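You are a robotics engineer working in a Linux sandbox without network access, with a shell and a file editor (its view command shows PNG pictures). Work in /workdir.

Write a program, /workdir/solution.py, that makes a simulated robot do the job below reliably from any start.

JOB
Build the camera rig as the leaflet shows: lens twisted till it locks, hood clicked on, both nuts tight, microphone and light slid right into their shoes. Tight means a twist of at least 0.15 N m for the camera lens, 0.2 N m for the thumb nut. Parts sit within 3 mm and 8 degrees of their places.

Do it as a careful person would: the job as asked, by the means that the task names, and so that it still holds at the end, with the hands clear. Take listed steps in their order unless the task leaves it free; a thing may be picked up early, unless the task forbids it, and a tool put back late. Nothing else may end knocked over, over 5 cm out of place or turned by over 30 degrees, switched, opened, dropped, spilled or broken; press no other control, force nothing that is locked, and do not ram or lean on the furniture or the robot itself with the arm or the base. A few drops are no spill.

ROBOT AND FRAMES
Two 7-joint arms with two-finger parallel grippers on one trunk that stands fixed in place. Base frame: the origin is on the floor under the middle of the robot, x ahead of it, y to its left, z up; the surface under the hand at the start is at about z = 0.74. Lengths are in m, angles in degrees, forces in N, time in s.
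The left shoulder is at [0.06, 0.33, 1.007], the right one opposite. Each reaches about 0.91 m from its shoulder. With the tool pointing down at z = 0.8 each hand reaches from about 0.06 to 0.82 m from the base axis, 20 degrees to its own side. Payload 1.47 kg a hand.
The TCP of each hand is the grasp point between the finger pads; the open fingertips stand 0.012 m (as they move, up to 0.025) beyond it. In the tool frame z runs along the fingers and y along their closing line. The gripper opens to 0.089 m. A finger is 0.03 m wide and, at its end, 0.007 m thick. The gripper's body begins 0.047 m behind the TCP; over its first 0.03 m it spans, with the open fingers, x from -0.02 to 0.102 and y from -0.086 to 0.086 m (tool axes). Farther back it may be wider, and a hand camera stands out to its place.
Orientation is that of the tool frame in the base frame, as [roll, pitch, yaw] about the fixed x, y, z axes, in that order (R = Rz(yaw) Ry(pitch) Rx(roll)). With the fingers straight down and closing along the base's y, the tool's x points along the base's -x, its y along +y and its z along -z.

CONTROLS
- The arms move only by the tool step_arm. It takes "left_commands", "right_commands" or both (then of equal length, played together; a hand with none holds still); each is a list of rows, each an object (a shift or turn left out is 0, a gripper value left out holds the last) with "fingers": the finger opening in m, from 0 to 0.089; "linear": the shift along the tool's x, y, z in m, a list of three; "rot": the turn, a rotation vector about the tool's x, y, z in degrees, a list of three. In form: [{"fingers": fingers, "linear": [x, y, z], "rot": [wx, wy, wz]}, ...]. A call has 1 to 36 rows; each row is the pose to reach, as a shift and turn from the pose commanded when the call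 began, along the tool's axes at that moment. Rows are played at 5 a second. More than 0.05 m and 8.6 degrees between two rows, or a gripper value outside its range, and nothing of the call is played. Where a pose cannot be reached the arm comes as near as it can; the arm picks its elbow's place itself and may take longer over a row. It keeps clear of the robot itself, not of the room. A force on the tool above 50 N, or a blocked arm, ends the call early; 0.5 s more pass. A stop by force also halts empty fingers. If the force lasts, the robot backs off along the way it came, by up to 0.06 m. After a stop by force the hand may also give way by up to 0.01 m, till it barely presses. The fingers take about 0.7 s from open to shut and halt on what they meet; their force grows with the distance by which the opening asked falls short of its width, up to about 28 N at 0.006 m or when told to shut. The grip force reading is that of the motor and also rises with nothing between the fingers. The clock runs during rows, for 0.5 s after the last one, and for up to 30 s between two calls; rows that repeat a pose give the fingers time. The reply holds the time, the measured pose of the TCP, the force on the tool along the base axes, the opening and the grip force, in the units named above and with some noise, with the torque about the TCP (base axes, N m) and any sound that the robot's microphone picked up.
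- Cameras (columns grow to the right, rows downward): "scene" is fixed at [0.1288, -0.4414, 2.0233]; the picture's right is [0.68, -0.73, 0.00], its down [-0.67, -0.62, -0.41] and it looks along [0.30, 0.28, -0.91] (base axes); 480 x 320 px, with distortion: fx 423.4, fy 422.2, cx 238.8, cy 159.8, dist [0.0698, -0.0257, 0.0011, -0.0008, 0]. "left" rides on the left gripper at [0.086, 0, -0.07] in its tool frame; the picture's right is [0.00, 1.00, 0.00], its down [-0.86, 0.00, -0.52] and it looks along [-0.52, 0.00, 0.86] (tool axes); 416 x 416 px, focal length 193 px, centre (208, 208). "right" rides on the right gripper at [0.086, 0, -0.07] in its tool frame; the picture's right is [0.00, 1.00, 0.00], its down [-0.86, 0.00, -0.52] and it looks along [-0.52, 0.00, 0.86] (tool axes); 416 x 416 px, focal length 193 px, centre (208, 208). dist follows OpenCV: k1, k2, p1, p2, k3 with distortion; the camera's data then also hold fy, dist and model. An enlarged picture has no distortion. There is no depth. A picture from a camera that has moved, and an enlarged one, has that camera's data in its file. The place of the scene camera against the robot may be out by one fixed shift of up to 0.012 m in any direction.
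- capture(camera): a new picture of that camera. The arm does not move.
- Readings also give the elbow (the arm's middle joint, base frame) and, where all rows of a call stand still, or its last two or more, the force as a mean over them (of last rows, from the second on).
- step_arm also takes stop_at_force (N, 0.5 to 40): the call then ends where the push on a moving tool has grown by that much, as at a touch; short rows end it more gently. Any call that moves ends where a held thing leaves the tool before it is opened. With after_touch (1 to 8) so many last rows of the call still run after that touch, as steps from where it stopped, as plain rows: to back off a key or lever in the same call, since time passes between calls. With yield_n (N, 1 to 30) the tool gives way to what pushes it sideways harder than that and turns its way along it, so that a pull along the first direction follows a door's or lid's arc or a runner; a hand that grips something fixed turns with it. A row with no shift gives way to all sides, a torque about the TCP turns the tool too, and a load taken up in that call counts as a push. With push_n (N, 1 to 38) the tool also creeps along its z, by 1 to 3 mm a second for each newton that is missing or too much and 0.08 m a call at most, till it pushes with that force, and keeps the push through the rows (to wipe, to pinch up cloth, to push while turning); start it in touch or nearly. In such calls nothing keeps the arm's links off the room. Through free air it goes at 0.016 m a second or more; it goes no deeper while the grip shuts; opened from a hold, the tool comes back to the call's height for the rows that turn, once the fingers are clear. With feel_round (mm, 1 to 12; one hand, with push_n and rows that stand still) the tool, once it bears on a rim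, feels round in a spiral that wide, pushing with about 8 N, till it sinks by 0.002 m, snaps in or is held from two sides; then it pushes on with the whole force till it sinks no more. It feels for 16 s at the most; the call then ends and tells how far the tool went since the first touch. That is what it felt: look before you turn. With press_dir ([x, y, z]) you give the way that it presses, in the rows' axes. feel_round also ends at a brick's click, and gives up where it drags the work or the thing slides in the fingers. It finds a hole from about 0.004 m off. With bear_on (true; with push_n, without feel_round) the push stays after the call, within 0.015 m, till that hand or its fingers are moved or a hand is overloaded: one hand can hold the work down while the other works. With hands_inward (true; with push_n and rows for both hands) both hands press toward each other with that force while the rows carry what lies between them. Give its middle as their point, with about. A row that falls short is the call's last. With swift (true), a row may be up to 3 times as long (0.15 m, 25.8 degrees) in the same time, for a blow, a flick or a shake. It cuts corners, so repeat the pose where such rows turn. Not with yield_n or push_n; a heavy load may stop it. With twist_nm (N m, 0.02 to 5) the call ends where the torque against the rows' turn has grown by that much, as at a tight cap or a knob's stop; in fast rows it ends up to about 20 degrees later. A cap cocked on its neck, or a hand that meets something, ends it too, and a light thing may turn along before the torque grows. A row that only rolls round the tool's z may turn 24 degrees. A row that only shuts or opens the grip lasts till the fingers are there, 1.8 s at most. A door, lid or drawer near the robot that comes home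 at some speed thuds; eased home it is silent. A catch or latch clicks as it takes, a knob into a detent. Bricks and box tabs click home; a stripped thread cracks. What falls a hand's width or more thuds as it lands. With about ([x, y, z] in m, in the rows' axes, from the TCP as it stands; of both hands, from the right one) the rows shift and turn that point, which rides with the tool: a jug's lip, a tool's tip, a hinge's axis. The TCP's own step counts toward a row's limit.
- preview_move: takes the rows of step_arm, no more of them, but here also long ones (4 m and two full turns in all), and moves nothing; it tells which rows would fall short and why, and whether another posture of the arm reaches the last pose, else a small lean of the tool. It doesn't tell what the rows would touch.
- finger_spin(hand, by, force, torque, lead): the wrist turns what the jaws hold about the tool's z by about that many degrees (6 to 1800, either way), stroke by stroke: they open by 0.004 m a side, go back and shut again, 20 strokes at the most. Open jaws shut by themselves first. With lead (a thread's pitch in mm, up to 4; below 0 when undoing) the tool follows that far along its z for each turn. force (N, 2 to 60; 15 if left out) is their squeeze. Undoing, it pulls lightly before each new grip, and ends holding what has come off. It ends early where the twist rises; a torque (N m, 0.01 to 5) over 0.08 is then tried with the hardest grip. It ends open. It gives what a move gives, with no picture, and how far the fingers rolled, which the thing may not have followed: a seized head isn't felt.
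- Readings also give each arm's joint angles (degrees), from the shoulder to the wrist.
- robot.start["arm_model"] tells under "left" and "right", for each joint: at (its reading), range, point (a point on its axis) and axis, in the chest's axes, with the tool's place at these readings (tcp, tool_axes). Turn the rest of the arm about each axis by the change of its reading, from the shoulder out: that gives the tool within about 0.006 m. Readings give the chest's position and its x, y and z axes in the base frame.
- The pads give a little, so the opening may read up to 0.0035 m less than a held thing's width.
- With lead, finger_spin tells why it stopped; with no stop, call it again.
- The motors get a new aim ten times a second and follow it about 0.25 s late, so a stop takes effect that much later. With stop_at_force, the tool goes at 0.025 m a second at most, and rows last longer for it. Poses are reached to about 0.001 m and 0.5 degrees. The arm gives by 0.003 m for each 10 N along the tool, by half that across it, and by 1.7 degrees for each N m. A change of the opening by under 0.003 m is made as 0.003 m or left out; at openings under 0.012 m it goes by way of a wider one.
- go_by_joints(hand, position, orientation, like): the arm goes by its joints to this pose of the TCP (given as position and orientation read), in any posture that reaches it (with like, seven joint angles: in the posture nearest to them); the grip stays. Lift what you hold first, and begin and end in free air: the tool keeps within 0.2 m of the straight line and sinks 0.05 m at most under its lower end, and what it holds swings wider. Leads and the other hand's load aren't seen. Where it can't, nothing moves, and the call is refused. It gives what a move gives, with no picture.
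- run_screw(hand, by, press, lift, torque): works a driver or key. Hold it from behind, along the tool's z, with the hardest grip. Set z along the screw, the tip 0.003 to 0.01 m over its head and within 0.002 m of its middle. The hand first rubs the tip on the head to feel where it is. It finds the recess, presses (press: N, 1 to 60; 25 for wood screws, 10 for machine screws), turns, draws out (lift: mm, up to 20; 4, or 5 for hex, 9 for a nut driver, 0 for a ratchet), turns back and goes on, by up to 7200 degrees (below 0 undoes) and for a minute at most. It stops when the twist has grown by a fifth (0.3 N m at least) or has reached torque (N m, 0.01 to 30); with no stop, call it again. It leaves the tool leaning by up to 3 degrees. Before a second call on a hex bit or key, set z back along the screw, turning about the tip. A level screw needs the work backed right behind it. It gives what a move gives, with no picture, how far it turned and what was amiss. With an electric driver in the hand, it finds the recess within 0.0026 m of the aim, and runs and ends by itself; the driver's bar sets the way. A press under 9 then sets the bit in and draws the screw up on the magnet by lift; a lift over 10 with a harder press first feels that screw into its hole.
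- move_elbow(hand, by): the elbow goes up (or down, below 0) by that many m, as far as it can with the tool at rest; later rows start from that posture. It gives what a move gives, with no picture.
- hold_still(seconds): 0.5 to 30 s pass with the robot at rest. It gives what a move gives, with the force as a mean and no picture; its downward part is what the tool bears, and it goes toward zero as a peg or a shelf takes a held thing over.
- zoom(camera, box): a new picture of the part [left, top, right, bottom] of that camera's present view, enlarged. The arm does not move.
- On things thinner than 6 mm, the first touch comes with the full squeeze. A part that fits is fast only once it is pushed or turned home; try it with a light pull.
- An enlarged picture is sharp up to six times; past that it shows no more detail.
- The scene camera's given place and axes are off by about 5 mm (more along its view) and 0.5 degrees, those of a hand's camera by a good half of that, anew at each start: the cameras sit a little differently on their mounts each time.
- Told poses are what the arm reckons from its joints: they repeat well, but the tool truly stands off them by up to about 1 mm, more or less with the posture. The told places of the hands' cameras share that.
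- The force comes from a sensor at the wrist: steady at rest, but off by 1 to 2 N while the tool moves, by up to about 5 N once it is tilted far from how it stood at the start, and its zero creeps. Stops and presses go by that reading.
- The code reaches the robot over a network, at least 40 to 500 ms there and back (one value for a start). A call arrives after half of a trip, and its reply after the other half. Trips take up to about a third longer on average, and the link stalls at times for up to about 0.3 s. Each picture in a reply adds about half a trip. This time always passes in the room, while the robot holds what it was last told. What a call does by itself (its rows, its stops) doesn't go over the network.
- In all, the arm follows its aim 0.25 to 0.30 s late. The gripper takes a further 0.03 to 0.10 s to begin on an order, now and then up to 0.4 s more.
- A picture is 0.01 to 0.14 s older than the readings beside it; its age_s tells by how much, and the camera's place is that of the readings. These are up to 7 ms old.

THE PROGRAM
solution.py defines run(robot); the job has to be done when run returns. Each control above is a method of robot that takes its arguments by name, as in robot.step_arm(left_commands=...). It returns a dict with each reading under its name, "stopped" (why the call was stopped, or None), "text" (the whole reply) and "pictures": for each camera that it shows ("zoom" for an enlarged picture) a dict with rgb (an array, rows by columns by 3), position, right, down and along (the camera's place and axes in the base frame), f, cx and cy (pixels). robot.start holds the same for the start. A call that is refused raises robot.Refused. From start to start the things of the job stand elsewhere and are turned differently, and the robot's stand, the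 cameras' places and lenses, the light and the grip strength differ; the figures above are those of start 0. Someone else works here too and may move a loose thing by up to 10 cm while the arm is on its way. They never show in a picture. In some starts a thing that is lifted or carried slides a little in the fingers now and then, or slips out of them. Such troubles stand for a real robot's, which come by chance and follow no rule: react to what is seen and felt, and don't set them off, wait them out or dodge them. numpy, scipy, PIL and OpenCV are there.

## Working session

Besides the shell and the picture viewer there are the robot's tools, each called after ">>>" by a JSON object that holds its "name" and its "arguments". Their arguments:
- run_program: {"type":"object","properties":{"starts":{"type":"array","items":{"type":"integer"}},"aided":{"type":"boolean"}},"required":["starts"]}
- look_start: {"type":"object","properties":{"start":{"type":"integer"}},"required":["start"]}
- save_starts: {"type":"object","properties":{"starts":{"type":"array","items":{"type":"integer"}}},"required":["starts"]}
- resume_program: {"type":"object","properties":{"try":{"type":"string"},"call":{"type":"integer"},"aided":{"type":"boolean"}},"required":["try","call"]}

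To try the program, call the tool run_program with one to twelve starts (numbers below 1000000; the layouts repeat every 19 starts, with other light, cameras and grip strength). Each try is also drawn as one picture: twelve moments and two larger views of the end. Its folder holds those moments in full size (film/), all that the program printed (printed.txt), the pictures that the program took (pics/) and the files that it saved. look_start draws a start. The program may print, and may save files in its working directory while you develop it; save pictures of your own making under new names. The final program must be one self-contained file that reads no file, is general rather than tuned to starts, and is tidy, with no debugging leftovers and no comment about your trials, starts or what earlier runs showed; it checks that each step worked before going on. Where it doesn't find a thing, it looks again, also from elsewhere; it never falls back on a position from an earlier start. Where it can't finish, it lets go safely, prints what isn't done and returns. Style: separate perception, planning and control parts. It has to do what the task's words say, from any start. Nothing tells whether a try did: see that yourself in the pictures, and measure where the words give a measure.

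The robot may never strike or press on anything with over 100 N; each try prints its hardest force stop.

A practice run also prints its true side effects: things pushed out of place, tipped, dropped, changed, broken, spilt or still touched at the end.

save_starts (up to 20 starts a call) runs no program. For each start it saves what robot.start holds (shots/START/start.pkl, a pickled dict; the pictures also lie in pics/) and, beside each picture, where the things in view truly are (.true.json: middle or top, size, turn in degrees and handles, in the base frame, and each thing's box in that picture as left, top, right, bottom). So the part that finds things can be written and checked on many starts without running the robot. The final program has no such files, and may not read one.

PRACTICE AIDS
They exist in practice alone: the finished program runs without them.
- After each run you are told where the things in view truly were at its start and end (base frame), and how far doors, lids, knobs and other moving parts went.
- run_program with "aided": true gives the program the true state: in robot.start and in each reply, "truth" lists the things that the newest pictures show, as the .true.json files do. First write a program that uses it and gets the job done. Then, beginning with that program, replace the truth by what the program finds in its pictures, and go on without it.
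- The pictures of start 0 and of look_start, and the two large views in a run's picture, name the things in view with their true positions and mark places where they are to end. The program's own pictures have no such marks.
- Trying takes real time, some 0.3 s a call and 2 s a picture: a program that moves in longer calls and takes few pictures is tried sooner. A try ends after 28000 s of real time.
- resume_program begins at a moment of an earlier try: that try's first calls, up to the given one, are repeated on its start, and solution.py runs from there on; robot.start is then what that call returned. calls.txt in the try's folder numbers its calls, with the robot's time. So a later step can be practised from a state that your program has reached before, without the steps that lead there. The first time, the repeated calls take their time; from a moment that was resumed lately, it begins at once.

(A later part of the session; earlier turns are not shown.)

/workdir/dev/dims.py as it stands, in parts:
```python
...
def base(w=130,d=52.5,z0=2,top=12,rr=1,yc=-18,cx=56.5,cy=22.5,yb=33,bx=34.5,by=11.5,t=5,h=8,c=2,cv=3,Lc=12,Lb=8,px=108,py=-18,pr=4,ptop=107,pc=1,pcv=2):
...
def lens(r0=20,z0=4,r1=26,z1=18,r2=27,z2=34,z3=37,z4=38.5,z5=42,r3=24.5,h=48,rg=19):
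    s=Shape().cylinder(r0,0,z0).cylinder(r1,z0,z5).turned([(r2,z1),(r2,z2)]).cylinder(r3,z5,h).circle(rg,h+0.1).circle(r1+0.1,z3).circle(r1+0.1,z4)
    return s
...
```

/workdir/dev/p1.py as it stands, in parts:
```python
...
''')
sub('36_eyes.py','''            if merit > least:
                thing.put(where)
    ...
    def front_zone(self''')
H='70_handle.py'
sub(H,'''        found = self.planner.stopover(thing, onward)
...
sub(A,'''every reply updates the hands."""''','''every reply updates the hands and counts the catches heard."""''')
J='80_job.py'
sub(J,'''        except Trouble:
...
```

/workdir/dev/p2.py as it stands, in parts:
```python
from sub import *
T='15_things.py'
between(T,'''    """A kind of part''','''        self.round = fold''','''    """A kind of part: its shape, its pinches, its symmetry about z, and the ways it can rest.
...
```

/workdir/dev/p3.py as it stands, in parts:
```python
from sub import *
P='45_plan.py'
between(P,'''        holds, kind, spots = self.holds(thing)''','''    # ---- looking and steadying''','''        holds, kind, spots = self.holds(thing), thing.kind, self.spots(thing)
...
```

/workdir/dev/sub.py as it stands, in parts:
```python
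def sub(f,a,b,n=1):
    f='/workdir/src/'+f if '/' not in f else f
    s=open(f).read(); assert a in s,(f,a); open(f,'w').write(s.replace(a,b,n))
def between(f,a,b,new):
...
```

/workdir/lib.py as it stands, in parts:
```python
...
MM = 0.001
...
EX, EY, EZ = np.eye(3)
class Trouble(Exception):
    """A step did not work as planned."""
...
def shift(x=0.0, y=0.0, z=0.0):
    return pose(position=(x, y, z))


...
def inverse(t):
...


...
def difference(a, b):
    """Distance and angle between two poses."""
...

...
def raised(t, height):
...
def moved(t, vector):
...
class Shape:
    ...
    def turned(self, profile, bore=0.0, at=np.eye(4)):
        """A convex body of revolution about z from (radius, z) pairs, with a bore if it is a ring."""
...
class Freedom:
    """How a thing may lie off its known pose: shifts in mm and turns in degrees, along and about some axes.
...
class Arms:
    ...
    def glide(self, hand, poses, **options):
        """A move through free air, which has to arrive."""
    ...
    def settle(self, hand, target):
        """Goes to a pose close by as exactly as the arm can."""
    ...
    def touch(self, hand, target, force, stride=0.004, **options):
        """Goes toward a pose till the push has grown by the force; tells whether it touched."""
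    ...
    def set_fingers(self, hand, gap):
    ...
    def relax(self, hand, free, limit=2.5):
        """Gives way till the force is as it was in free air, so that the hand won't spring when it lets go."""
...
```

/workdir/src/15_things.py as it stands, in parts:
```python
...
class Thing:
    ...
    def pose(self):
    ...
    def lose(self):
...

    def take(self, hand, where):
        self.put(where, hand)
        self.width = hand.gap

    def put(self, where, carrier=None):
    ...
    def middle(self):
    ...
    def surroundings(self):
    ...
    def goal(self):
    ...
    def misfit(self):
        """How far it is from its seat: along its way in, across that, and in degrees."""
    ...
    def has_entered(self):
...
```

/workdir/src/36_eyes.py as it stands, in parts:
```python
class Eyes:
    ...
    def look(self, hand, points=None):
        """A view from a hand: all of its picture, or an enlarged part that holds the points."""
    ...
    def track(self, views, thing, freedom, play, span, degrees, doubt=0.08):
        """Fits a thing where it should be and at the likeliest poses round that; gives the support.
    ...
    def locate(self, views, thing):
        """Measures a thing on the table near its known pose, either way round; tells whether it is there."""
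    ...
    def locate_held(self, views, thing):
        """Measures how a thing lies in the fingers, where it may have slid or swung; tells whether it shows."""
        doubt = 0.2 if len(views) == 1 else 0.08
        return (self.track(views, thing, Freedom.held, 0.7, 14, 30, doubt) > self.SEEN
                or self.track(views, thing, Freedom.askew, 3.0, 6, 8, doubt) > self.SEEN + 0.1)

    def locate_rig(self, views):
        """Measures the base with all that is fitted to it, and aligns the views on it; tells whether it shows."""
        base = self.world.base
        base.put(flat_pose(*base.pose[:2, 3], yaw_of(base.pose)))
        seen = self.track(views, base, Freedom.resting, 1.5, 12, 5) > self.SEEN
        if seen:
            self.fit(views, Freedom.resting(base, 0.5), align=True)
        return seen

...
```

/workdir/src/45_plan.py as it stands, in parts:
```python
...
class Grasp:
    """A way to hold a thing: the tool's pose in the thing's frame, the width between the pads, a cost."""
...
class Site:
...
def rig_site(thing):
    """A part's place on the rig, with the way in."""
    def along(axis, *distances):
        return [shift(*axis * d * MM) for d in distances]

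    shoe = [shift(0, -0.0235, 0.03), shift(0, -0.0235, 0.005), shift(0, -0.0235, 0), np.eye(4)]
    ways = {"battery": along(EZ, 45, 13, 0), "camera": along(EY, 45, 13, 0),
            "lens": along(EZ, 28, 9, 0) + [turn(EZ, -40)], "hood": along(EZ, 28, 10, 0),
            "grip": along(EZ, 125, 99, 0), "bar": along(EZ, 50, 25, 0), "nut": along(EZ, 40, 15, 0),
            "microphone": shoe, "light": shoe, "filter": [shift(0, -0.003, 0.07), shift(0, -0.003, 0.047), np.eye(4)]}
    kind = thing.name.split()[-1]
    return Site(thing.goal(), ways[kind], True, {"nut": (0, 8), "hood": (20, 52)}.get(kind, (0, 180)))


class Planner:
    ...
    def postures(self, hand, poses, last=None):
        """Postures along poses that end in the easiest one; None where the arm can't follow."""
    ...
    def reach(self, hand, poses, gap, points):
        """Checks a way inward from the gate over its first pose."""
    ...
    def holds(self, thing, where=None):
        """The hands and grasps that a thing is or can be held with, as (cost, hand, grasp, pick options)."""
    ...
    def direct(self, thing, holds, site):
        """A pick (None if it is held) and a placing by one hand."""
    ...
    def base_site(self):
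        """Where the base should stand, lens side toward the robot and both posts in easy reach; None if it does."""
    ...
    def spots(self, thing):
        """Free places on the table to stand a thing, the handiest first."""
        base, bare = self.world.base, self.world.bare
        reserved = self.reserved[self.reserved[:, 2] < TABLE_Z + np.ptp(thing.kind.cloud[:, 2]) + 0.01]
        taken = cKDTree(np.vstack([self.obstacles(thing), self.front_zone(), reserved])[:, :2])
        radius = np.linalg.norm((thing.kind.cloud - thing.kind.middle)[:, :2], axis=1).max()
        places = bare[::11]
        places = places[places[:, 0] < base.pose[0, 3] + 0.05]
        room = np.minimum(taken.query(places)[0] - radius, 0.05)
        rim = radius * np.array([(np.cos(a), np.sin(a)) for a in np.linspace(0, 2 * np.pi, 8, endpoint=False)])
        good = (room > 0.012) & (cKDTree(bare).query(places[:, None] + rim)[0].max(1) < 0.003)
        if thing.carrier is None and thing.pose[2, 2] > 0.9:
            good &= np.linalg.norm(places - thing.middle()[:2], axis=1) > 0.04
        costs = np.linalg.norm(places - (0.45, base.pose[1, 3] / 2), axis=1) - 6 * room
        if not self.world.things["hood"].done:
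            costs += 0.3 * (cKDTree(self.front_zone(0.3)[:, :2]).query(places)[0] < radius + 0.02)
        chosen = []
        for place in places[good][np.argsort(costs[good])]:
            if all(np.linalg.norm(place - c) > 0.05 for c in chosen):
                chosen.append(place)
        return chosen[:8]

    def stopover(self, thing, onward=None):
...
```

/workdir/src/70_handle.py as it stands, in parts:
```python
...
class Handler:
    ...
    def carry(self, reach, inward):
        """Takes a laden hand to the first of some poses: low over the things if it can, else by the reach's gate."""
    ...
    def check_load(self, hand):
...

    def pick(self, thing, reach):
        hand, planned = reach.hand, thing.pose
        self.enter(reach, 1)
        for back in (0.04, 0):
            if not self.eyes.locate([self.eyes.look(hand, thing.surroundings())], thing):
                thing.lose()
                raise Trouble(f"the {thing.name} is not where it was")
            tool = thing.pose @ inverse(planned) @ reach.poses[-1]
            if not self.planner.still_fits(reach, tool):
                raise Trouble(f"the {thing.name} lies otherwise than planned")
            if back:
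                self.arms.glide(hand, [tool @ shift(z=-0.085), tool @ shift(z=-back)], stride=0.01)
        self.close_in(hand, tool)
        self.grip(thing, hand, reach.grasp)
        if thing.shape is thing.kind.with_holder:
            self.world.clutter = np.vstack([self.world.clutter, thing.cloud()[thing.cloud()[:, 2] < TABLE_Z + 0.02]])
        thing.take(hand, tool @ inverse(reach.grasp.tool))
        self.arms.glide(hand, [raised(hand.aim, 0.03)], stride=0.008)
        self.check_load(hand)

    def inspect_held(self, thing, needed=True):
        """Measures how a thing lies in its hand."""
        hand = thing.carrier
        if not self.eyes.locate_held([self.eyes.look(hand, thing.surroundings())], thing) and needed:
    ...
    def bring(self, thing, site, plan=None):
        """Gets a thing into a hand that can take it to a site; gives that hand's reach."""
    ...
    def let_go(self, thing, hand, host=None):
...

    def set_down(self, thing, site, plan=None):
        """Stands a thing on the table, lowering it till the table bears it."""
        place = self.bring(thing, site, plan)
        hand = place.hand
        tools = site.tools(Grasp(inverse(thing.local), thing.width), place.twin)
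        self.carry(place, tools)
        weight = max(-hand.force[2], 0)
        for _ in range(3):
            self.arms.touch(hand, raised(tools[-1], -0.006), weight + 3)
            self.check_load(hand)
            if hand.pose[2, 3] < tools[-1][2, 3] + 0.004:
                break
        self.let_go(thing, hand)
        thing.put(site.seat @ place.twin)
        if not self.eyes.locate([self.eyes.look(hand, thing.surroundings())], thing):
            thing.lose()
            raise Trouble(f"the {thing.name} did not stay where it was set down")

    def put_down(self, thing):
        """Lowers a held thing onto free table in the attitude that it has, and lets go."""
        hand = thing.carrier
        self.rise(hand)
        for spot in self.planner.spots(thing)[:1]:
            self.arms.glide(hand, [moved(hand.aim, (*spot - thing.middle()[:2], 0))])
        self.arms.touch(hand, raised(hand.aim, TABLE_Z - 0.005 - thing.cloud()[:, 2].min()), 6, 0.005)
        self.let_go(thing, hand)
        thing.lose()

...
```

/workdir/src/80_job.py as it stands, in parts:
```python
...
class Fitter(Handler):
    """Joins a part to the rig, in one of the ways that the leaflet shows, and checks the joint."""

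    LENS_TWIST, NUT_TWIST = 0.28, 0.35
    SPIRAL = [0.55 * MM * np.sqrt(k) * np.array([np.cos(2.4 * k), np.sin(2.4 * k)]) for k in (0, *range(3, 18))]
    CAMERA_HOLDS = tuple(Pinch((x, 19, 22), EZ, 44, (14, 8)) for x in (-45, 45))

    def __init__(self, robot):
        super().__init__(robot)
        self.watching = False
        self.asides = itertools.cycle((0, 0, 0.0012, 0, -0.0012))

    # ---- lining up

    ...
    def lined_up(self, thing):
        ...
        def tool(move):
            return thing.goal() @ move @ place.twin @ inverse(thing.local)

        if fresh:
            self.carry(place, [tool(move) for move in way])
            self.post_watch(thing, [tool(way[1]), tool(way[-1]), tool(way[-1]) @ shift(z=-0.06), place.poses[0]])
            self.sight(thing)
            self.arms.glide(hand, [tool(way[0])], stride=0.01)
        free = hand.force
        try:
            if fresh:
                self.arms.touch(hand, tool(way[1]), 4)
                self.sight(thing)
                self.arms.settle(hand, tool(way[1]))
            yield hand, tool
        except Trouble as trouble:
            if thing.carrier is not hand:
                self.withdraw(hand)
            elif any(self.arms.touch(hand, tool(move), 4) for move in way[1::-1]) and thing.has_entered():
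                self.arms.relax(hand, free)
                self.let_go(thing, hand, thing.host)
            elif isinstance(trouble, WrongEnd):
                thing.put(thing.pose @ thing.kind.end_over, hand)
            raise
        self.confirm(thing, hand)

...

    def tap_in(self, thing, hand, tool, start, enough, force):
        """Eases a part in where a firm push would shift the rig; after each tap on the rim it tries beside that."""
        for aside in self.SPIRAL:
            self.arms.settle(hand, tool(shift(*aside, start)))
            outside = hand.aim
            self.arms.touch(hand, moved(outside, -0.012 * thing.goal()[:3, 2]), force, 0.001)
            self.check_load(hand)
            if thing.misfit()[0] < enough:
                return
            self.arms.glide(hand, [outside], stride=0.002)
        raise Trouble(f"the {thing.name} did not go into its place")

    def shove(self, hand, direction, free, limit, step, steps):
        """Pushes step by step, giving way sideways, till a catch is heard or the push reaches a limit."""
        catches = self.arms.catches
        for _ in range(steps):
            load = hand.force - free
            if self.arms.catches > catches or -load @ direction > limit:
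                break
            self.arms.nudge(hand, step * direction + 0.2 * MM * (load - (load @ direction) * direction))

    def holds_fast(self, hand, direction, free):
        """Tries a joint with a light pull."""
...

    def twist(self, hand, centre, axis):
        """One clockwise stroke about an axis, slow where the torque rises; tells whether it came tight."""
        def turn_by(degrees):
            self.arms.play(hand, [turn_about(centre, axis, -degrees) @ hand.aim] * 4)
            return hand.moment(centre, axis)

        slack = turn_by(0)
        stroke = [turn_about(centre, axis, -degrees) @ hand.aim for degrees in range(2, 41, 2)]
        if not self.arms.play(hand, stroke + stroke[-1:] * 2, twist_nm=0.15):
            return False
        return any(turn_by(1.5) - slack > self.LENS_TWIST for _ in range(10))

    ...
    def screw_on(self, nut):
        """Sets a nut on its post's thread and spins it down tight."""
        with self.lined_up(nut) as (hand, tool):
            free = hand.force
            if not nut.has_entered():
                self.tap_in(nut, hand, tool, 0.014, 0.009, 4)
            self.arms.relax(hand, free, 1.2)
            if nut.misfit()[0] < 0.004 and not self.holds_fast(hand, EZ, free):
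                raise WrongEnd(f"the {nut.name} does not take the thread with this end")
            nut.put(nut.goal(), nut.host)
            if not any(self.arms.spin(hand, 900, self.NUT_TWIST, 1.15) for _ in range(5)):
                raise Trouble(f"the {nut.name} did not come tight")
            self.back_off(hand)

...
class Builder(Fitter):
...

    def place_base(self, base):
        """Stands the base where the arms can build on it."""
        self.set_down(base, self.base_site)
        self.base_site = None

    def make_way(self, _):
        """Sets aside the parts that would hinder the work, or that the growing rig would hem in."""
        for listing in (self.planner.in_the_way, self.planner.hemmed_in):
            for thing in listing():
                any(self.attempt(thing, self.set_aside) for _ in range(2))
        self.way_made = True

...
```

View /workdir/pics/m.png

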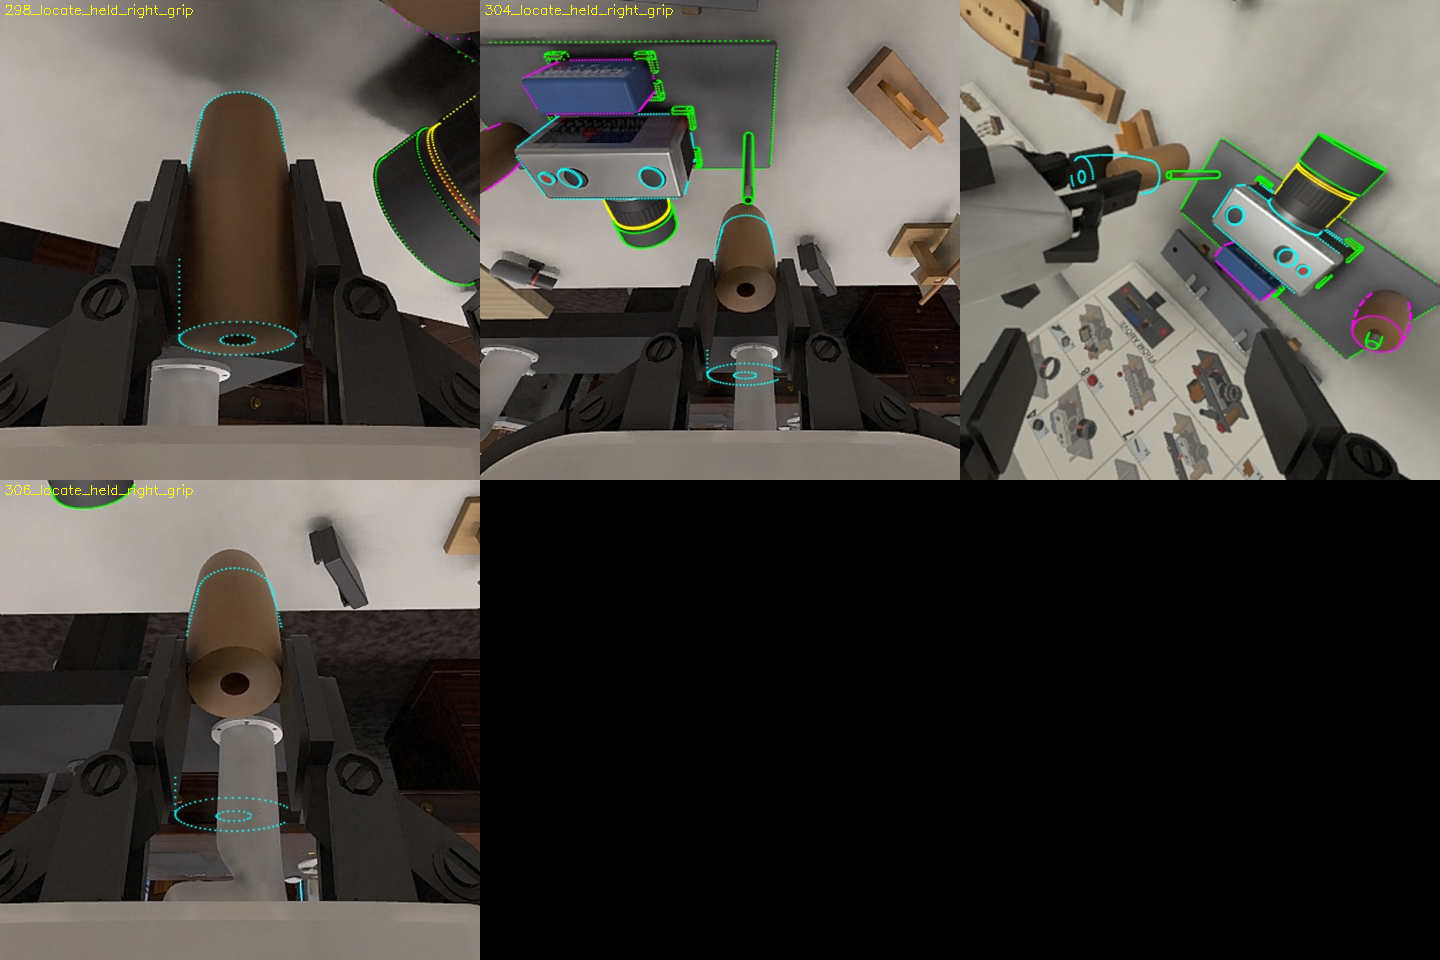

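```bash
cd /workdir/dev; cat > p4.py <<'E'
from sub import *
J='80_job.py'
sub(J,'''    SPIRAL = [0.55 * MM * np.sqrt(k) * np.array([np.cos(2.4 * k), np.sin(2.4 * k)]) for k in (0, *range(3, 18))]
''','''    SPIRAL = [(0.62 * MM * np.sqrt(k) * np.cos(2.4 * k), 0.62 * MM * np.sqrt(k) * np.sin(2.4 * k)) for k in (0, *range(2, 36))]
''')
between(J,'    def tap_in(','    def shove(','''    def taps(self, thing, hand, tool, start, enough, force):
        """Eases a part in where a firm push would shift the rig: after each tap on the rim it tries beside that.

        Yields whenever the part seems to be in: near enough its seat, or clearly deeper than on the rim.
        """
        outside, tried, step = tool(shift(z=start)), [], 0.0022
        if thing.has_entered():
            yield
        for aside in self.SPIRAL:
            if tried and tried[-1][0] - tried[0][0] > step:
                aside = tried.pop(0)[1]
            self.arms.glide(hand, [outside], stride=0.003)
            self.arms.settle(hand, tool(shift(*aside, start)))
            outside = hand.aim
            self.arms.touch(hand, moved(outside, -0.014 * thing.goal()[:3, 2]), force, 0.001)
            self.check_load(hand)
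            level = thing.misfit()[0]
            if level < enough or tried and level < tried[-1][0] - step:
                yield
            else:
                tried = sorted(tried + [(level, aside)])
        raise Trouble(f"the {thing.name} did not go into its place")

''')
between(J,'''            free = hand.force
            if lens.misfit()''','    def twist(self','''            free = hand.force
            for _ in self.taps(lens, hand, tool, 0.008, 0.0022, 2.5):
                centre, axis = lens.pose[:3, 3], lens.pose[:3, 2]
                self.shove(hand, -axis, free, 1.0, 0.0007, 2)
                start = hand.aim
                if self.twist(hand, centre, axis) or self.holds_fast(hand, axis, free):
                    break
            lens.put(lens.goal(), lens.host)
            for _ in range(5):
                self.arms.set_fingers(hand, lens.width + 0.01)
                self.arms.glide(hand, [start], sweep=5)
                self.arms.set_fingers(hand, 0)
                if self.twist(hand, centre, axis):
                    return self.let_go(lens, hand, lens.host)
            raise Trouble("the lens did not lock")

''')
sub(J,'''            if not nut.has_entered():
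                self.tap_in(nut, hand, tool, 0.014, 0.009, 4)
''','''            next(self.taps(nut, hand, tool, 0.016, 0.0085, 4))
''')
between(J,'    def place_base','    def make_way','''    def place_base(self, base):
        """Brings the base to where the arms can build on it; it is lifted only to be turned."""
        turning = difference(base.pose, self.base_site.seat)[1] > 20
        (self.set_down if turning or base.carrier else self.slide_to)(base, self.base_site)
        self.base_site = None

''')
sub('45_plan.py','"nut": along(EZ, 40, 15, 0)','"nut": along(EZ, 50, 36, 0)')
sub('45_plan.py','''        """Free places on the table to stand a thing, the handiest first."""''','''        """Free places on the table to stand a thing, the handiest first; failing those, where it was taken."""''')
sub('45_plan.py','''        return chosen[:8]
''','''        return chosen[:8] if chosen or not thing.carrier else [thing.last_seen[:2]]
''')
sub('15_things.py','''    def take(self, hand, where):
''','''    def take(self, hand, where):
        if not isinstance(self.carrier, Hand):
            self.last_seen = self.middle()
''')
H='70_handle.py'
sub(H,'''    def pick(self, thing, reach):
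''','''    def take_hold(self, thing, reach):
        """Grips a loose thing, measuring it twice on the way."""
''')
sub(H,'''        thing.take(hand, tool @ inverse(reach.grasp.tool))
        self.arms.glide(hand, [raised(hand.aim, 0.03)], stride=0.008)
        self.check_load(hand)
''','''        thing.take(hand, tool @ inverse(reach.grasp.tool))

    def pick(self, thing, reach):
        self.take_hold(thing, reach)
        self.arms.glide(reach.hand, [raised(reach.hand.aim, 0.03)], stride=0.008)
        self.check_load(reach.hand)
''')
between(H,'    def set_down(','    def put_down(','''    def leave_at(self, thing, hand, where):
        """Lets go of a thing on the table and checks that it stays."""
        self.let_go(thing, hand)
        thing.put(where)
        if not self.eyes.locate([self.eyes.look(hand, thing.surroundings())], thing):
            thing.lose()
            raise Trouble(f"the {thing.name} did not stay where it was set down")

    def set_down(self, thing, site, plan=None):
        """Stands a thing on the table, lowering it till the table bears it.

        Where the arm can't make up for the thing's swinging in the fingers, the table rights it.
        """
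        place = self.bring(thing, site, plan)
        hand = place.hand
        tools = site.tools(Grasp(inverse(thing.local), thing.width), place.twin)
        if not self.planner.postures(hand, tools):
            tools = place.poses[1:]
        self.carry(place, tools)
        weight = max(-hand.force[2], 0)
        for _ in range(3):
            self.arms.touch(hand, raised(tools[-1], -0.006), weight + 3)
            self.check_load(hand)
            if hand.pose[2, 3] < tools[-1][2, 3] + 0.004:
                break
        self.leave_at(thing, hand, site.seat @ place.twin)

    def slide_to(self, thing, site):
        """Slides a loose thing a short way over the table."""
        plan = self.planner.direct(thing, self.planner.holds(thing), site)
        if not plan:
            raise Trouble(f"the {thing.name} can't be taken where it is")
        self.take_hold(thing, plan[0])
        hand, free = thing.carrier, thing.carrier.force
        self.arms.touch(hand, moved(hand.aim, (site.seat - thing.pose)[:3, 3] * (1.1, 1.1, 0)), 20, 0.002)
        self.arms.relax(hand, free)
        self.leave_at(thing, hand, thing.pose)

''')
between('36_eyes.py','''        return (self.track(views, thing, Freedom.held''','    def locate_rig','''        return any(self.track(views, thing, freedom, play, span, degrees, doubt) > self.SEEN + more
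                   for freedom, play, span, degrees, more in
                   ((Freedom.held, 0.7, 14, 30, 0), (Freedom.askew, 3.0, 6, 8, 0.1), (Freedom.held, 0.7, 40, 24, 0.15)))

''')
E
python3 p4.py; cd ..; python3 build.py; ls dev/rf.py; sed -n 1,40p dev/rf.py
```

```text
dev/rf.py
# replay fits offline: rf.py RUN [pattern]
import sys,glob,pickle,time
sys.path.insert(0,'/workdir')
from build import build; build(out='lib.py')
from lib import *
np.set_printoptions(precision=1,suppress=True,linewidth=200)
W=World(); E=Eyes.__new__(Eyes); E.world=W
import json
def tints(D):
    for h in W.hands:
        pic=json.load(open(D+'/pics/000_%s.json'%h.name)); pic['rgb']=cv2.imread(D+'/pics/000_%s.png'%h.name)[...,::-1].copy()
        h.tint=np.median(pic['rgb'][-30:-5, 130:-130], (0, 1)) + 8
def load(f):
    d=pickle.load(open(f,'rb'))
    for h,v in zip(W.hands,d['hands']): h.pose,h.gap,h.mount,h.flaw=v
    H={h.name:h for h in W.hands}
    for n,(c,l,fo,w) in d['things'].items():
        t=W.things[n]; t.carrier=W.things.get(c) or H.get(c); t.local,t.found,t.width=l,fo,w
        if t.fitted: t.local=t.seat
    views=[]; tints(f.split('/fit/')[0])
    for png,told,f,c,hn in d['views']:
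        pic=dict(rgb=cv2.imdecode(png,1),f=f,cx=c[0]+0.5,cy=c[1]+0.5,right=told[:3,0],down=told[:3,1],along=told[:3,2],position=told[:3,3])
        views.append(View(pic,H[hn],[(gripper_shape(round(h.gap,3)),h.pose) for h in W.hands]))
    return d,views
def err(t,d):
    c=[(np.linalg.norm(np.array(u['centre'])-t.middle()),u) for k,u in d['truth'] if k==t.name.split()[-1]]
    return ((t.middle()-min(c,key=lambda c:c[0])[1]['centre'])*1000) if c else np.full(3,np.nan)
_t=Eyes.track
def tr(self,*a):
    r=_t(self,*a); self.sup.append(round(float(r),2)); return r
Eyes.track=tr
if __name__=='__main__':
  rng=np.random.default_rng(0)
  for run in sys.argv[1].split(','):
    for f in sorted(glob.glob('/workdir/runs/%s*/fit/*%s*.pkl'%(run,sys.argv[2] if len(sys.argv)>2 else ''))):
        d,views=load(f); name=d['name']
        if name=='misplacement': continue
        t=W.base if name=='locate_rig' else W.things[d['thing']]
        def go():
            E.sup=[]
```

```bash
cd /workdir && ls && wc -l src/* solution.py && ls dev | head -80 && ls tries | tail -20
```

```text
build.py
dev
lib.py
log.txt
mont.py
pics
runs
shots
solution.py
src
start0
   118 src/00_head.py
   155 src/10_shape.py
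   369 src/15_things.py
   211 src/30_vision.py
   135 src/32_fit.py
   151 src/34_find.py
   136 src/36_eyes.py
   102 src/40_kin.py
   556 src/45_plan.py
   145 src/60_arms.py
   288 src/70_handle.py
   390 src/80_job.py
  2756 solution.py
  5512 total
ap.py
bs.py
col.py
crop.py
d1.py
d2.py
dims.py
dl.sh
ds.py
e1.py
e10.py
e2.py
e3.py
e4.py
e5.py
e6.py
e7.py
e8.py
e9.py
ex.py
eye0.pkl
flip.py
hd.py
hook.py
lay.py
lg.sh
lib_old.py
mk.py
mo.py
ms.py
p1.py
p2.py
p3.py
p4.py
rf.py
sc.py
sc2.py
se.py
sh2.py
show.py
sr.py
src_039
src_043
src_old
st.py
start0.py
sub.py
sv.py
sv2.py
t.py
tb.py
tc.py
tc2.py
tf.py
tf2.py
tools.py
tp.py
ts.py
tt.py
x.pkl
x0.py
x1.py
x2.py
x3.py
x4.py
x5.py
x6.py
y1.py
y2.py
y3.py
z1.pyls: cannot access 'tries': No such file or directory
```

```bash
cd /workdir && cat src/80_job.py
```

```text
# ======================================================================================
# Control: joining parts
# ======================================================================================

class Fitter(Handler):
    """Joins a part to the rig, in one of the ways that the leaflet shows, and checks the joint."""

    LENS_TWIST, NUT_TWIST = 0.28, 0.35
    SPIRAL = [(0.62 * MM * np.sqrt(k) * np.cos(2.4 * k), 0.62 * MM * np.sqrt(k) * np.sin(2.4 * k)) for k in (0, *range(2, 36))]
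    CAMERA_HOLDS = tuple(Pinch((x, 19, 22), EZ, 44, (14, 8)) for x in (-45, 45))

    def __init__(self, robot):
        super().__init__(robot)
        self.watching = False
        self.asides = itertools.cycle((0, 0, 0.0012, 0, -0.0012))

    # ---- lining up

    def views_of(self, thing, hand):
        """Pictures of a part and its seat by the hand at work, and by the other one if it is watching."""
        area = np.vstack([thing.surroundings(), apply(thing.goal(), thing.kind.cloud), thing.host.cloud()])
        views = [self.eyes.look(h, area) for h in ((hand, hand.other) if self.watching else (hand,))]
        if not self.eyes.locate_rig(views):
            self.world.base.lose()
            raise Trouble("the base does not show where it was")
        return views

    def sight(self, thing):
        """Measures a held part and the rig in the same pictures."""
        self.check_load(thing.carrier)
        if not self.eyes.locate_held(self.views_of(thing, thing.carrier), thing):
            raise Trouble(f"the {thing.name} does not show in the fingers")

    def sight_seated(self, thing, hand):
        """Measures a part that was left on the rig; one that has not entered its host counts as loose."""
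        if not self.eyes.locate_seated(self.views_of(thing, hand), thing):
            thing.lose()
            raise Trouble(f"the {thing.name} does not show in its place")
        if not thing.has_entered():
            thing.put(thing.pose)
            raise Trouble(f"the {thing.name} is not in its place")

    def post_watch(self, thing, busy):
        """Brings the free hand's camera to a place from which it sees the work from another side."""
        reach = self.planner.lookout(thing.carrier.other, thing, busy)
        if reach:
            self.enter(reach, 1, alone=False)
        self.watching = reach is not None

    def retake(self, thing):
        """Takes hold of a part whose joint is not finished; gives the hand's reach."""
        reach = self.planner.regrasp(thing)
        if not reach:
            raise Trouble(f"the {thing.name} can't be taken where it is")
        self.enter(reach, 1)
        self.sight_seated(thing, reach.hand)
        where = thing.pose @ reach.twin
        self.arms.glide(reach.hand, [where @ reach.grasp.tool @ shift(z=-back) for back in (0.085, 0.04)], stride=0.01)
        self.close_in(reach.hand, where @ reach.grasp.tool)
        self.grip(thing, reach.hand, reach.grasp)
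        thing.take(reach.hand, where)
        return reach

    @contextlib.contextmanager
    def lined_up(self, thing):
        """Brings a part just before its seat, or takes it where it is if it has entered that already.

        Gives the hand and its poses for moves in the seat's frame. After trouble, the hand takes the part
        back the way it came, or leaves it there if it is caught.
        """
        site, fresh, self.watching = rig_site(thing), not thing.fitted, False
        place = self.bring(thing, site) if fresh else self.retake(thing)
        hand, way = place.hand, site.way

        def tool(move):
            return thing.goal() @ move @ place.twin @ inverse(thing.local)

        if fresh:
            self.carry(place, [tool(move) for move in way])
            self.post_watch(thing, [tool(way[1]), tool(way[-1]), tool(way[-1]) @ shift(z=-0.06), place.poses[0]])
            self.sight(thing)
            self.arms.glide(hand, [tool(way[0])], stride=0.01)
        free = hand.force
        try:
            if fresh:
                self.arms.touch(hand, tool(way[1]), 4)
                self.sight(thing)
                self.arms.settle(hand, tool(way[1]))
            yield hand, tool
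        except Trouble as trouble:
            if thing.carrier is not hand:
                self.withdraw(hand)
            elif any(self.arms.touch(hand, tool(move), 4) for move in way[1::-1]) and thing.has_entered():
                self.arms.relax(hand, free)
                self.let_go(thing, hand, thing.host)
            elif isinstance(trouble, WrongEnd):
                thing.put(thing.pose @ thing.kind.end_over, hand)
            raise
        self.confirm(thing, hand)

    @contextlib.contextmanager
    def steadied(self, hand, thing, pinches, busy):
        """Has a hand hold a fitted part still while the other hand works at the busy poses."""
        reach = self.planner.steadying(hand, thing, pinches, busy)
        if not reach:
            raise Trouble(f"the {thing.name} can't be held still")
        self.enter(reach, 1, alone=False)
        self.close_in(hand, reach.poses[-1])
        self.grip(thing, hand, reach.grasp)
        self.watching = True
        try:
            yield
        finally:
            self.watching = False
            self.withdraw(hand)
            self.rise(hand)

    # ---- pushing and checking

    def slide_home(self, thing, hand, target, force=5):
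        """Moves a part straight into a loose seat till it bears there; on the rim, it feels for the way in."""
        direction, free = -thing.goal()[:3, :3] @ unit(thing.entry), hand.force
        for search in (3, 3, 5, None):
            short = (target - hand.pose)[:3, 3] @ direction
            touched = self.arms.touch(hand, moved(hand.aim, (max(short, 0) + 0.007) * direction), force)
            self.check_load(hand)
            short = (target - hand.pose)[:3, 3] @ direction
            if -0.004 < short < 0.002 and (touched or (free - hand.force) @ direction > 1.5):
                return
            if short < 0 or not search:
                break
            self.arms.press(hand, direction, 8, feel_round=search)
            self.arms.relax(hand, free)
        raise Trouble(f"the {thing.name} did not go into its place")

    def taps(self, thing, hand, tool, start, enough, force):
        """Eases a part in where a firm push would shift the rig: after each tap on the rim it tries beside that.

        Yields whenever the part seems to be in: near enough its seat, or clearly deeper than on the rim.
        """
        outside, tried, step = tool(shift(z=start)), [], 0.0022
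        if thing.has_entered():
            yield
        for aside in self.SPIRAL:
            if tried and tried[-1][0] - tried[0][0] > step:
                aside = tried.pop(0)[1]
            self.arms.glide(hand, [outside], stride=0.003)
            self.arms.settle(hand, tool(shift(*aside, start)))
            outside = hand.aim
            self.arms.touch(hand, moved(outside, -0.014 * thing.goal()[:3, 2]), force, 0.001)
            self.check_load(hand)
            level = thing.misfit()[0]
            if level < enough or tried and level < tried[-1][0] - step:
                yield
            else:
                tried = sorted(tried + [(level, aside)])
        raise Trouble(f"the {thing.name} did not go into its place")

    def shove(self, hand, direction, free, limit, step, steps):
        """Pushes step by step, giving way sideways, till a catch is heard or the push reaches a limit."""
        catches = self.arms.catches
        for _ in range(steps):
            load = hand.force - free
            if self.arms.catches > catches or -load @ direction > limit:
                break
            self.arms.nudge(hand, step * direction + 0.2 * MM * (load - (load @ direction) * direction))

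    def holds_fast(self, hand, direction, free):
        """Tries a joint with a light pull."""
        self.arms.nudge(hand, 0.003 * direction)
        pull = (free - hand.force) @ direction
        self.arms.nudge(hand, -0.003 * direction)
        return pull > 1.5

    def confirm(self, thing, hand):
        """Checks in pictures that a part sits in its place."""
        self.sight_seated(thing, hand)
        if not thing.is_home():
            raise Trouble(f"the {thing.name} is not all the way in")
        thing.local, thing.done = thing.seat, True

    # ---- the kinds of joint

    def drop_in(self, thing):
        """Lowers a part into its brackets or over the posts."""
        with self.lined_up(thing) as (hand, tool):
            free = hand.force
            self.slide_home(thing, hand, tool(np.eye(4)))
            self.arms.relax(hand, free * (1, 1, 0))
            self.let_go(thing, hand, thing.host)

    def twist_on(self, lens):
        """Pushes the lens into the mount and turns it clockwise, stroke by stroke, till it is tight."""
        with self.lined_up(lens) as (hand, tool):
            free = hand.force
            for _ in self.taps(lens, hand, tool, 0.008, 0.0022, 2.5):
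                centre, axis = lens.pose[:3, 3], lens.pose[:3, 2]
                self.shove(hand, -axis, free, 1.0, 0.0007, 2)
                start = hand.aim
                if self.twist(hand, centre, axis) or self.holds_fast(hand, axis, free):
                    break
            lens.put(lens.goal(), lens.host)
            for _ in range(5):
                self.arms.set_fingers(hand, lens.width + 0.01)
                self.arms.glide(hand, [start], sweep=5)
                self.arms.set_fingers(hand, 0)
                if self.twist(hand, centre, axis):
                    return self.let_go(lens, hand, lens.host)
            raise Trouble("the lens did not lock")

    def twist(self, hand, centre, axis):
        """One clockwise stroke about an axis, slow where the torque rises; tells whether it came tight."""
        def turn_by(degrees):
            self.arms.play(hand, [turn_about(centre, axis, -degrees) @ hand.aim] * 4)
            return hand.moment(centre, axis)

        slack = turn_by(0)
        stroke = [turn_about(centre, axis, -degrees) @ hand.aim for degrees in range(2, 41, 2)]
        if not self.arms.play(hand, stroke + stroke[-1:] * 2, twist_nm=0.15):
            return False
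        return any(turn_by(1.5) - slack > self.LENS_TWIST for _ in range(10))

    def click_on(self, hood):
        """Pushes the hood onto the lens till it clicks, while the other hand holds the camera."""
        with self.lined_up(hood) as (hand, tool):
            with self.steadied(hand.other, self.world.things["camera"], self.CAMERA_HOLDS, [tool(np.eye(4))]):
                if not hood.has_entered():
                    self.sight(hood)
                    self.arms.settle(hand, tool(shift(z=0.009)))
                free, inward, catches = hand.force, -hood.goal()[:3, 2], self.arms.catches
                self.slide_home(hood, hand, tool(shift(z=0.001)))
                if self.arms.catches == catches:
                    self.shove(hand, inward, free, 32, 0.003, 9)
                self.arms.relax(hand, free)
                if self.arms.catches == catches and not self.holds_fast(hand, -inward, free):
                    raise WrongEnd("the hood does not click with this end")
                self.let_go(hood, hand, hood.host)

    def screw_on(self, nut):
        """Sets a nut on its post's thread and spins it down tight."""
        with self.lined_up(nut) as (hand, tool):
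            free = hand.force
            next(self.taps(nut, hand, tool, 0.016, 0.0085, 4))
            self.arms.relax(hand, free, 1.2)
            if nut.misfit()[0] < 0.004 and not self.holds_fast(hand, EZ, free):
                raise WrongEnd(f"the {nut.name} does not take the thread with this end")
            nut.put(nut.goal(), nut.host)
            if not any(self.arms.spin(hand, 900, self.NUT_TWIST, 1.15) for _ in range(5)):
                raise Trouble(f"the {nut.name} did not come tight")
            self.back_off(hand)

    def slide_in(self, thing):
        """Sets a foot on the bar, toe first, and slides it along that into its shoe, up to the stop.

        It is let go even if it sticks: standing by itself sets it straight for the next try.
        """
        with self.lined_up(thing) as (hand, tool):
            free, along = hand.force, thing.goal()[:3, 1]
            if not thing.has_entered():
                start = shift(next(self.asides), -0.0235, 0) @ turn_about((0, 0.01, 0), EX, -1)
                self.arms.settle(hand, tool(raised(start, 0.004)))
                if not self.arms.touch(hand, tool(raised(start, -0.005)), 2, 0.002):
                    raise Trouble(f"the {thing.name} did not meet the bar")
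                self.arms.nudge(hand, -0.0006 * EZ)
            self.arms.touch(hand, moved(hand.aim, (thing.misfit()[0] + 0.0055) * along), 5, 0.002)
            self.shove(hand, along, free, 4.5, 0.0015, 16)
            self.arms.relax(hand, free)
            self.check_load(hand)
            self.let_go(thing, hand, thing.host)

    def slot_in(self, thing):
        """Lays the filter against the light's face and slides it down that into the slot."""
        with self.lined_up(thing) as (hand, tool):
            if not thing.has_entered():
                self.arms.touch(hand, tool(shift(0, -0.003, 0.0375)), 4, 0.002)
                self.arms.touch(hand, tool(shift(0, 0.002, 0.0375)), 1.5, 0.001)
            self.slide_home(thing, hand, tool(np.eye(4)), 4)
            self.let_go(thing, hand, thing.host)


# ======================================================================================
# The job
# ======================================================================================

class Builder(Fitter):
    """Works through the leaflet; after trouble it goes on with the first step that is not done."""

    TRIES = 7

    def __init__(self, robot):
        super().__init__(robot)
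        self.base_site, self.way_made, self.failures = None, False, collections.Counter()
        self.leaflet = [(self.world.things[name], join) for name, join in [
            ("battery", self.drop_in), ("camera", self.drop_in), ("lens", self.twist_on), ("hood", self.click_on),
            ("left grip", self.drop_in), ("right grip", self.drop_in), ("bar", self.drop_in),
            ("left nut", self.screw_on), ("right nut", self.screw_on),
            ("microphone", self.slide_in), ("light", self.slide_in), ("filter", self.slot_in)]]

    def next_step(self):
        """The thing to deal with next and how; None when all parts are on."""
        base = self.world.base
        if self.base_site:
            return base, self.place_base
        if self.world.things["camera"].done and not self.way_made:
            return base, self.make_way
        return next(((thing, join) for thing, join in self.leaflet if not thing.done), None)

    def place_base(self, base):
        """Brings the base to where the arms can build on it; it is lifted only to be turned."""
        turning = difference(base.pose, self.base_site.seat)[1] > 20
        (self.set_down if turning or base.carrier else self.slide_to)(base, self.base_site)
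        self.base_site = None

    def make_way(self, _):
        """Sets aside the parts that would hinder the work, or that the growing rig would hem in."""
        for listing in (self.planner.in_the_way, self.planner.hemmed_in):
            for thing in listing():
                any(self.attempt(thing, self.set_aside) for _ in range(2))
        self.way_made = True

    def attempt(self, thing, step):
        """Tries a step once, with the hands free of other things; tells whether it worked."""
        try:
            for load in map(self.world.load, self.world.hands):
                if load and (load is not thing or self.failures[thing] % 3 == 2):
                    self.set_aside(load)
            for needed in (self.world.base, thing):
                self.find(needed)
            step(thing)
            return True
        except Trouble as trouble:
            print(f"{thing.name}: {trouble}")
            self.recover()
            return False

    def recover(self):
        """Gets the hands into free air after trouble, and shuns the pose at which it came."""
        if self.last_reach:
            self.planner.shunned.append((self.last_reach.hand, self.last_reach.poses[-1]))
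        for hand in self.world.hands:
            with contextlib.suppress(Trouble):
                self.check_load(hand)
            with contextlib.suppress(Trouble):
                if not self.world.load(hand) and hand.pose[2, 3] < GATE_Z - 0.1:
                    self.withdraw(hand)
                self.rise(hand)

    def build(self):
        self.survey()
        self.base_site = self.planner.base_site()
        while step := self.next_step() or self.inspect():
            self.work(*step)

    def inspect(self):
        """Looks the finished rig over; gives the step that has to be done again, if any."""
        self.eyes.review(self.scan(self.world.base.middle()))
        self.failures.update(thing for thing, _ in self.leaflet if not thing.done)
        return self.next_step()

    def work(self, thing, step):
        self.world.pair_up()
        if self.failures[thing] >= self.TRIES:
            raise Trouble(f"giving up on the {thing.name}")
        if not self.attempt(thing, step):
            self.failures[thing] += 1

    def leave(self):
        """Sets down what is still held and takes the hands away."""
        for hand, way in itertools.product(self.world.hands, (self.set_aside, self.set_aside, self.put_down)):
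            try:
                if self.world.load(hand):
                    way(self.world.load(hand))
            except Trouble:
                self.recover()
        for hand in self.world.hands:
            with contextlib.suppress(Trouble):
                self.make_room(hand)


def run(robot):
    builder = Builder(robot)
    try:
        builder.build()
    except Trouble as trouble:
        print(trouble)
    builder.leave()
    undone = [thing.name for thing, _ in builder.leaflet if not thing.done]
    print("Not done: " + ", ".join(undone) if undone else "The rig is built.")
```

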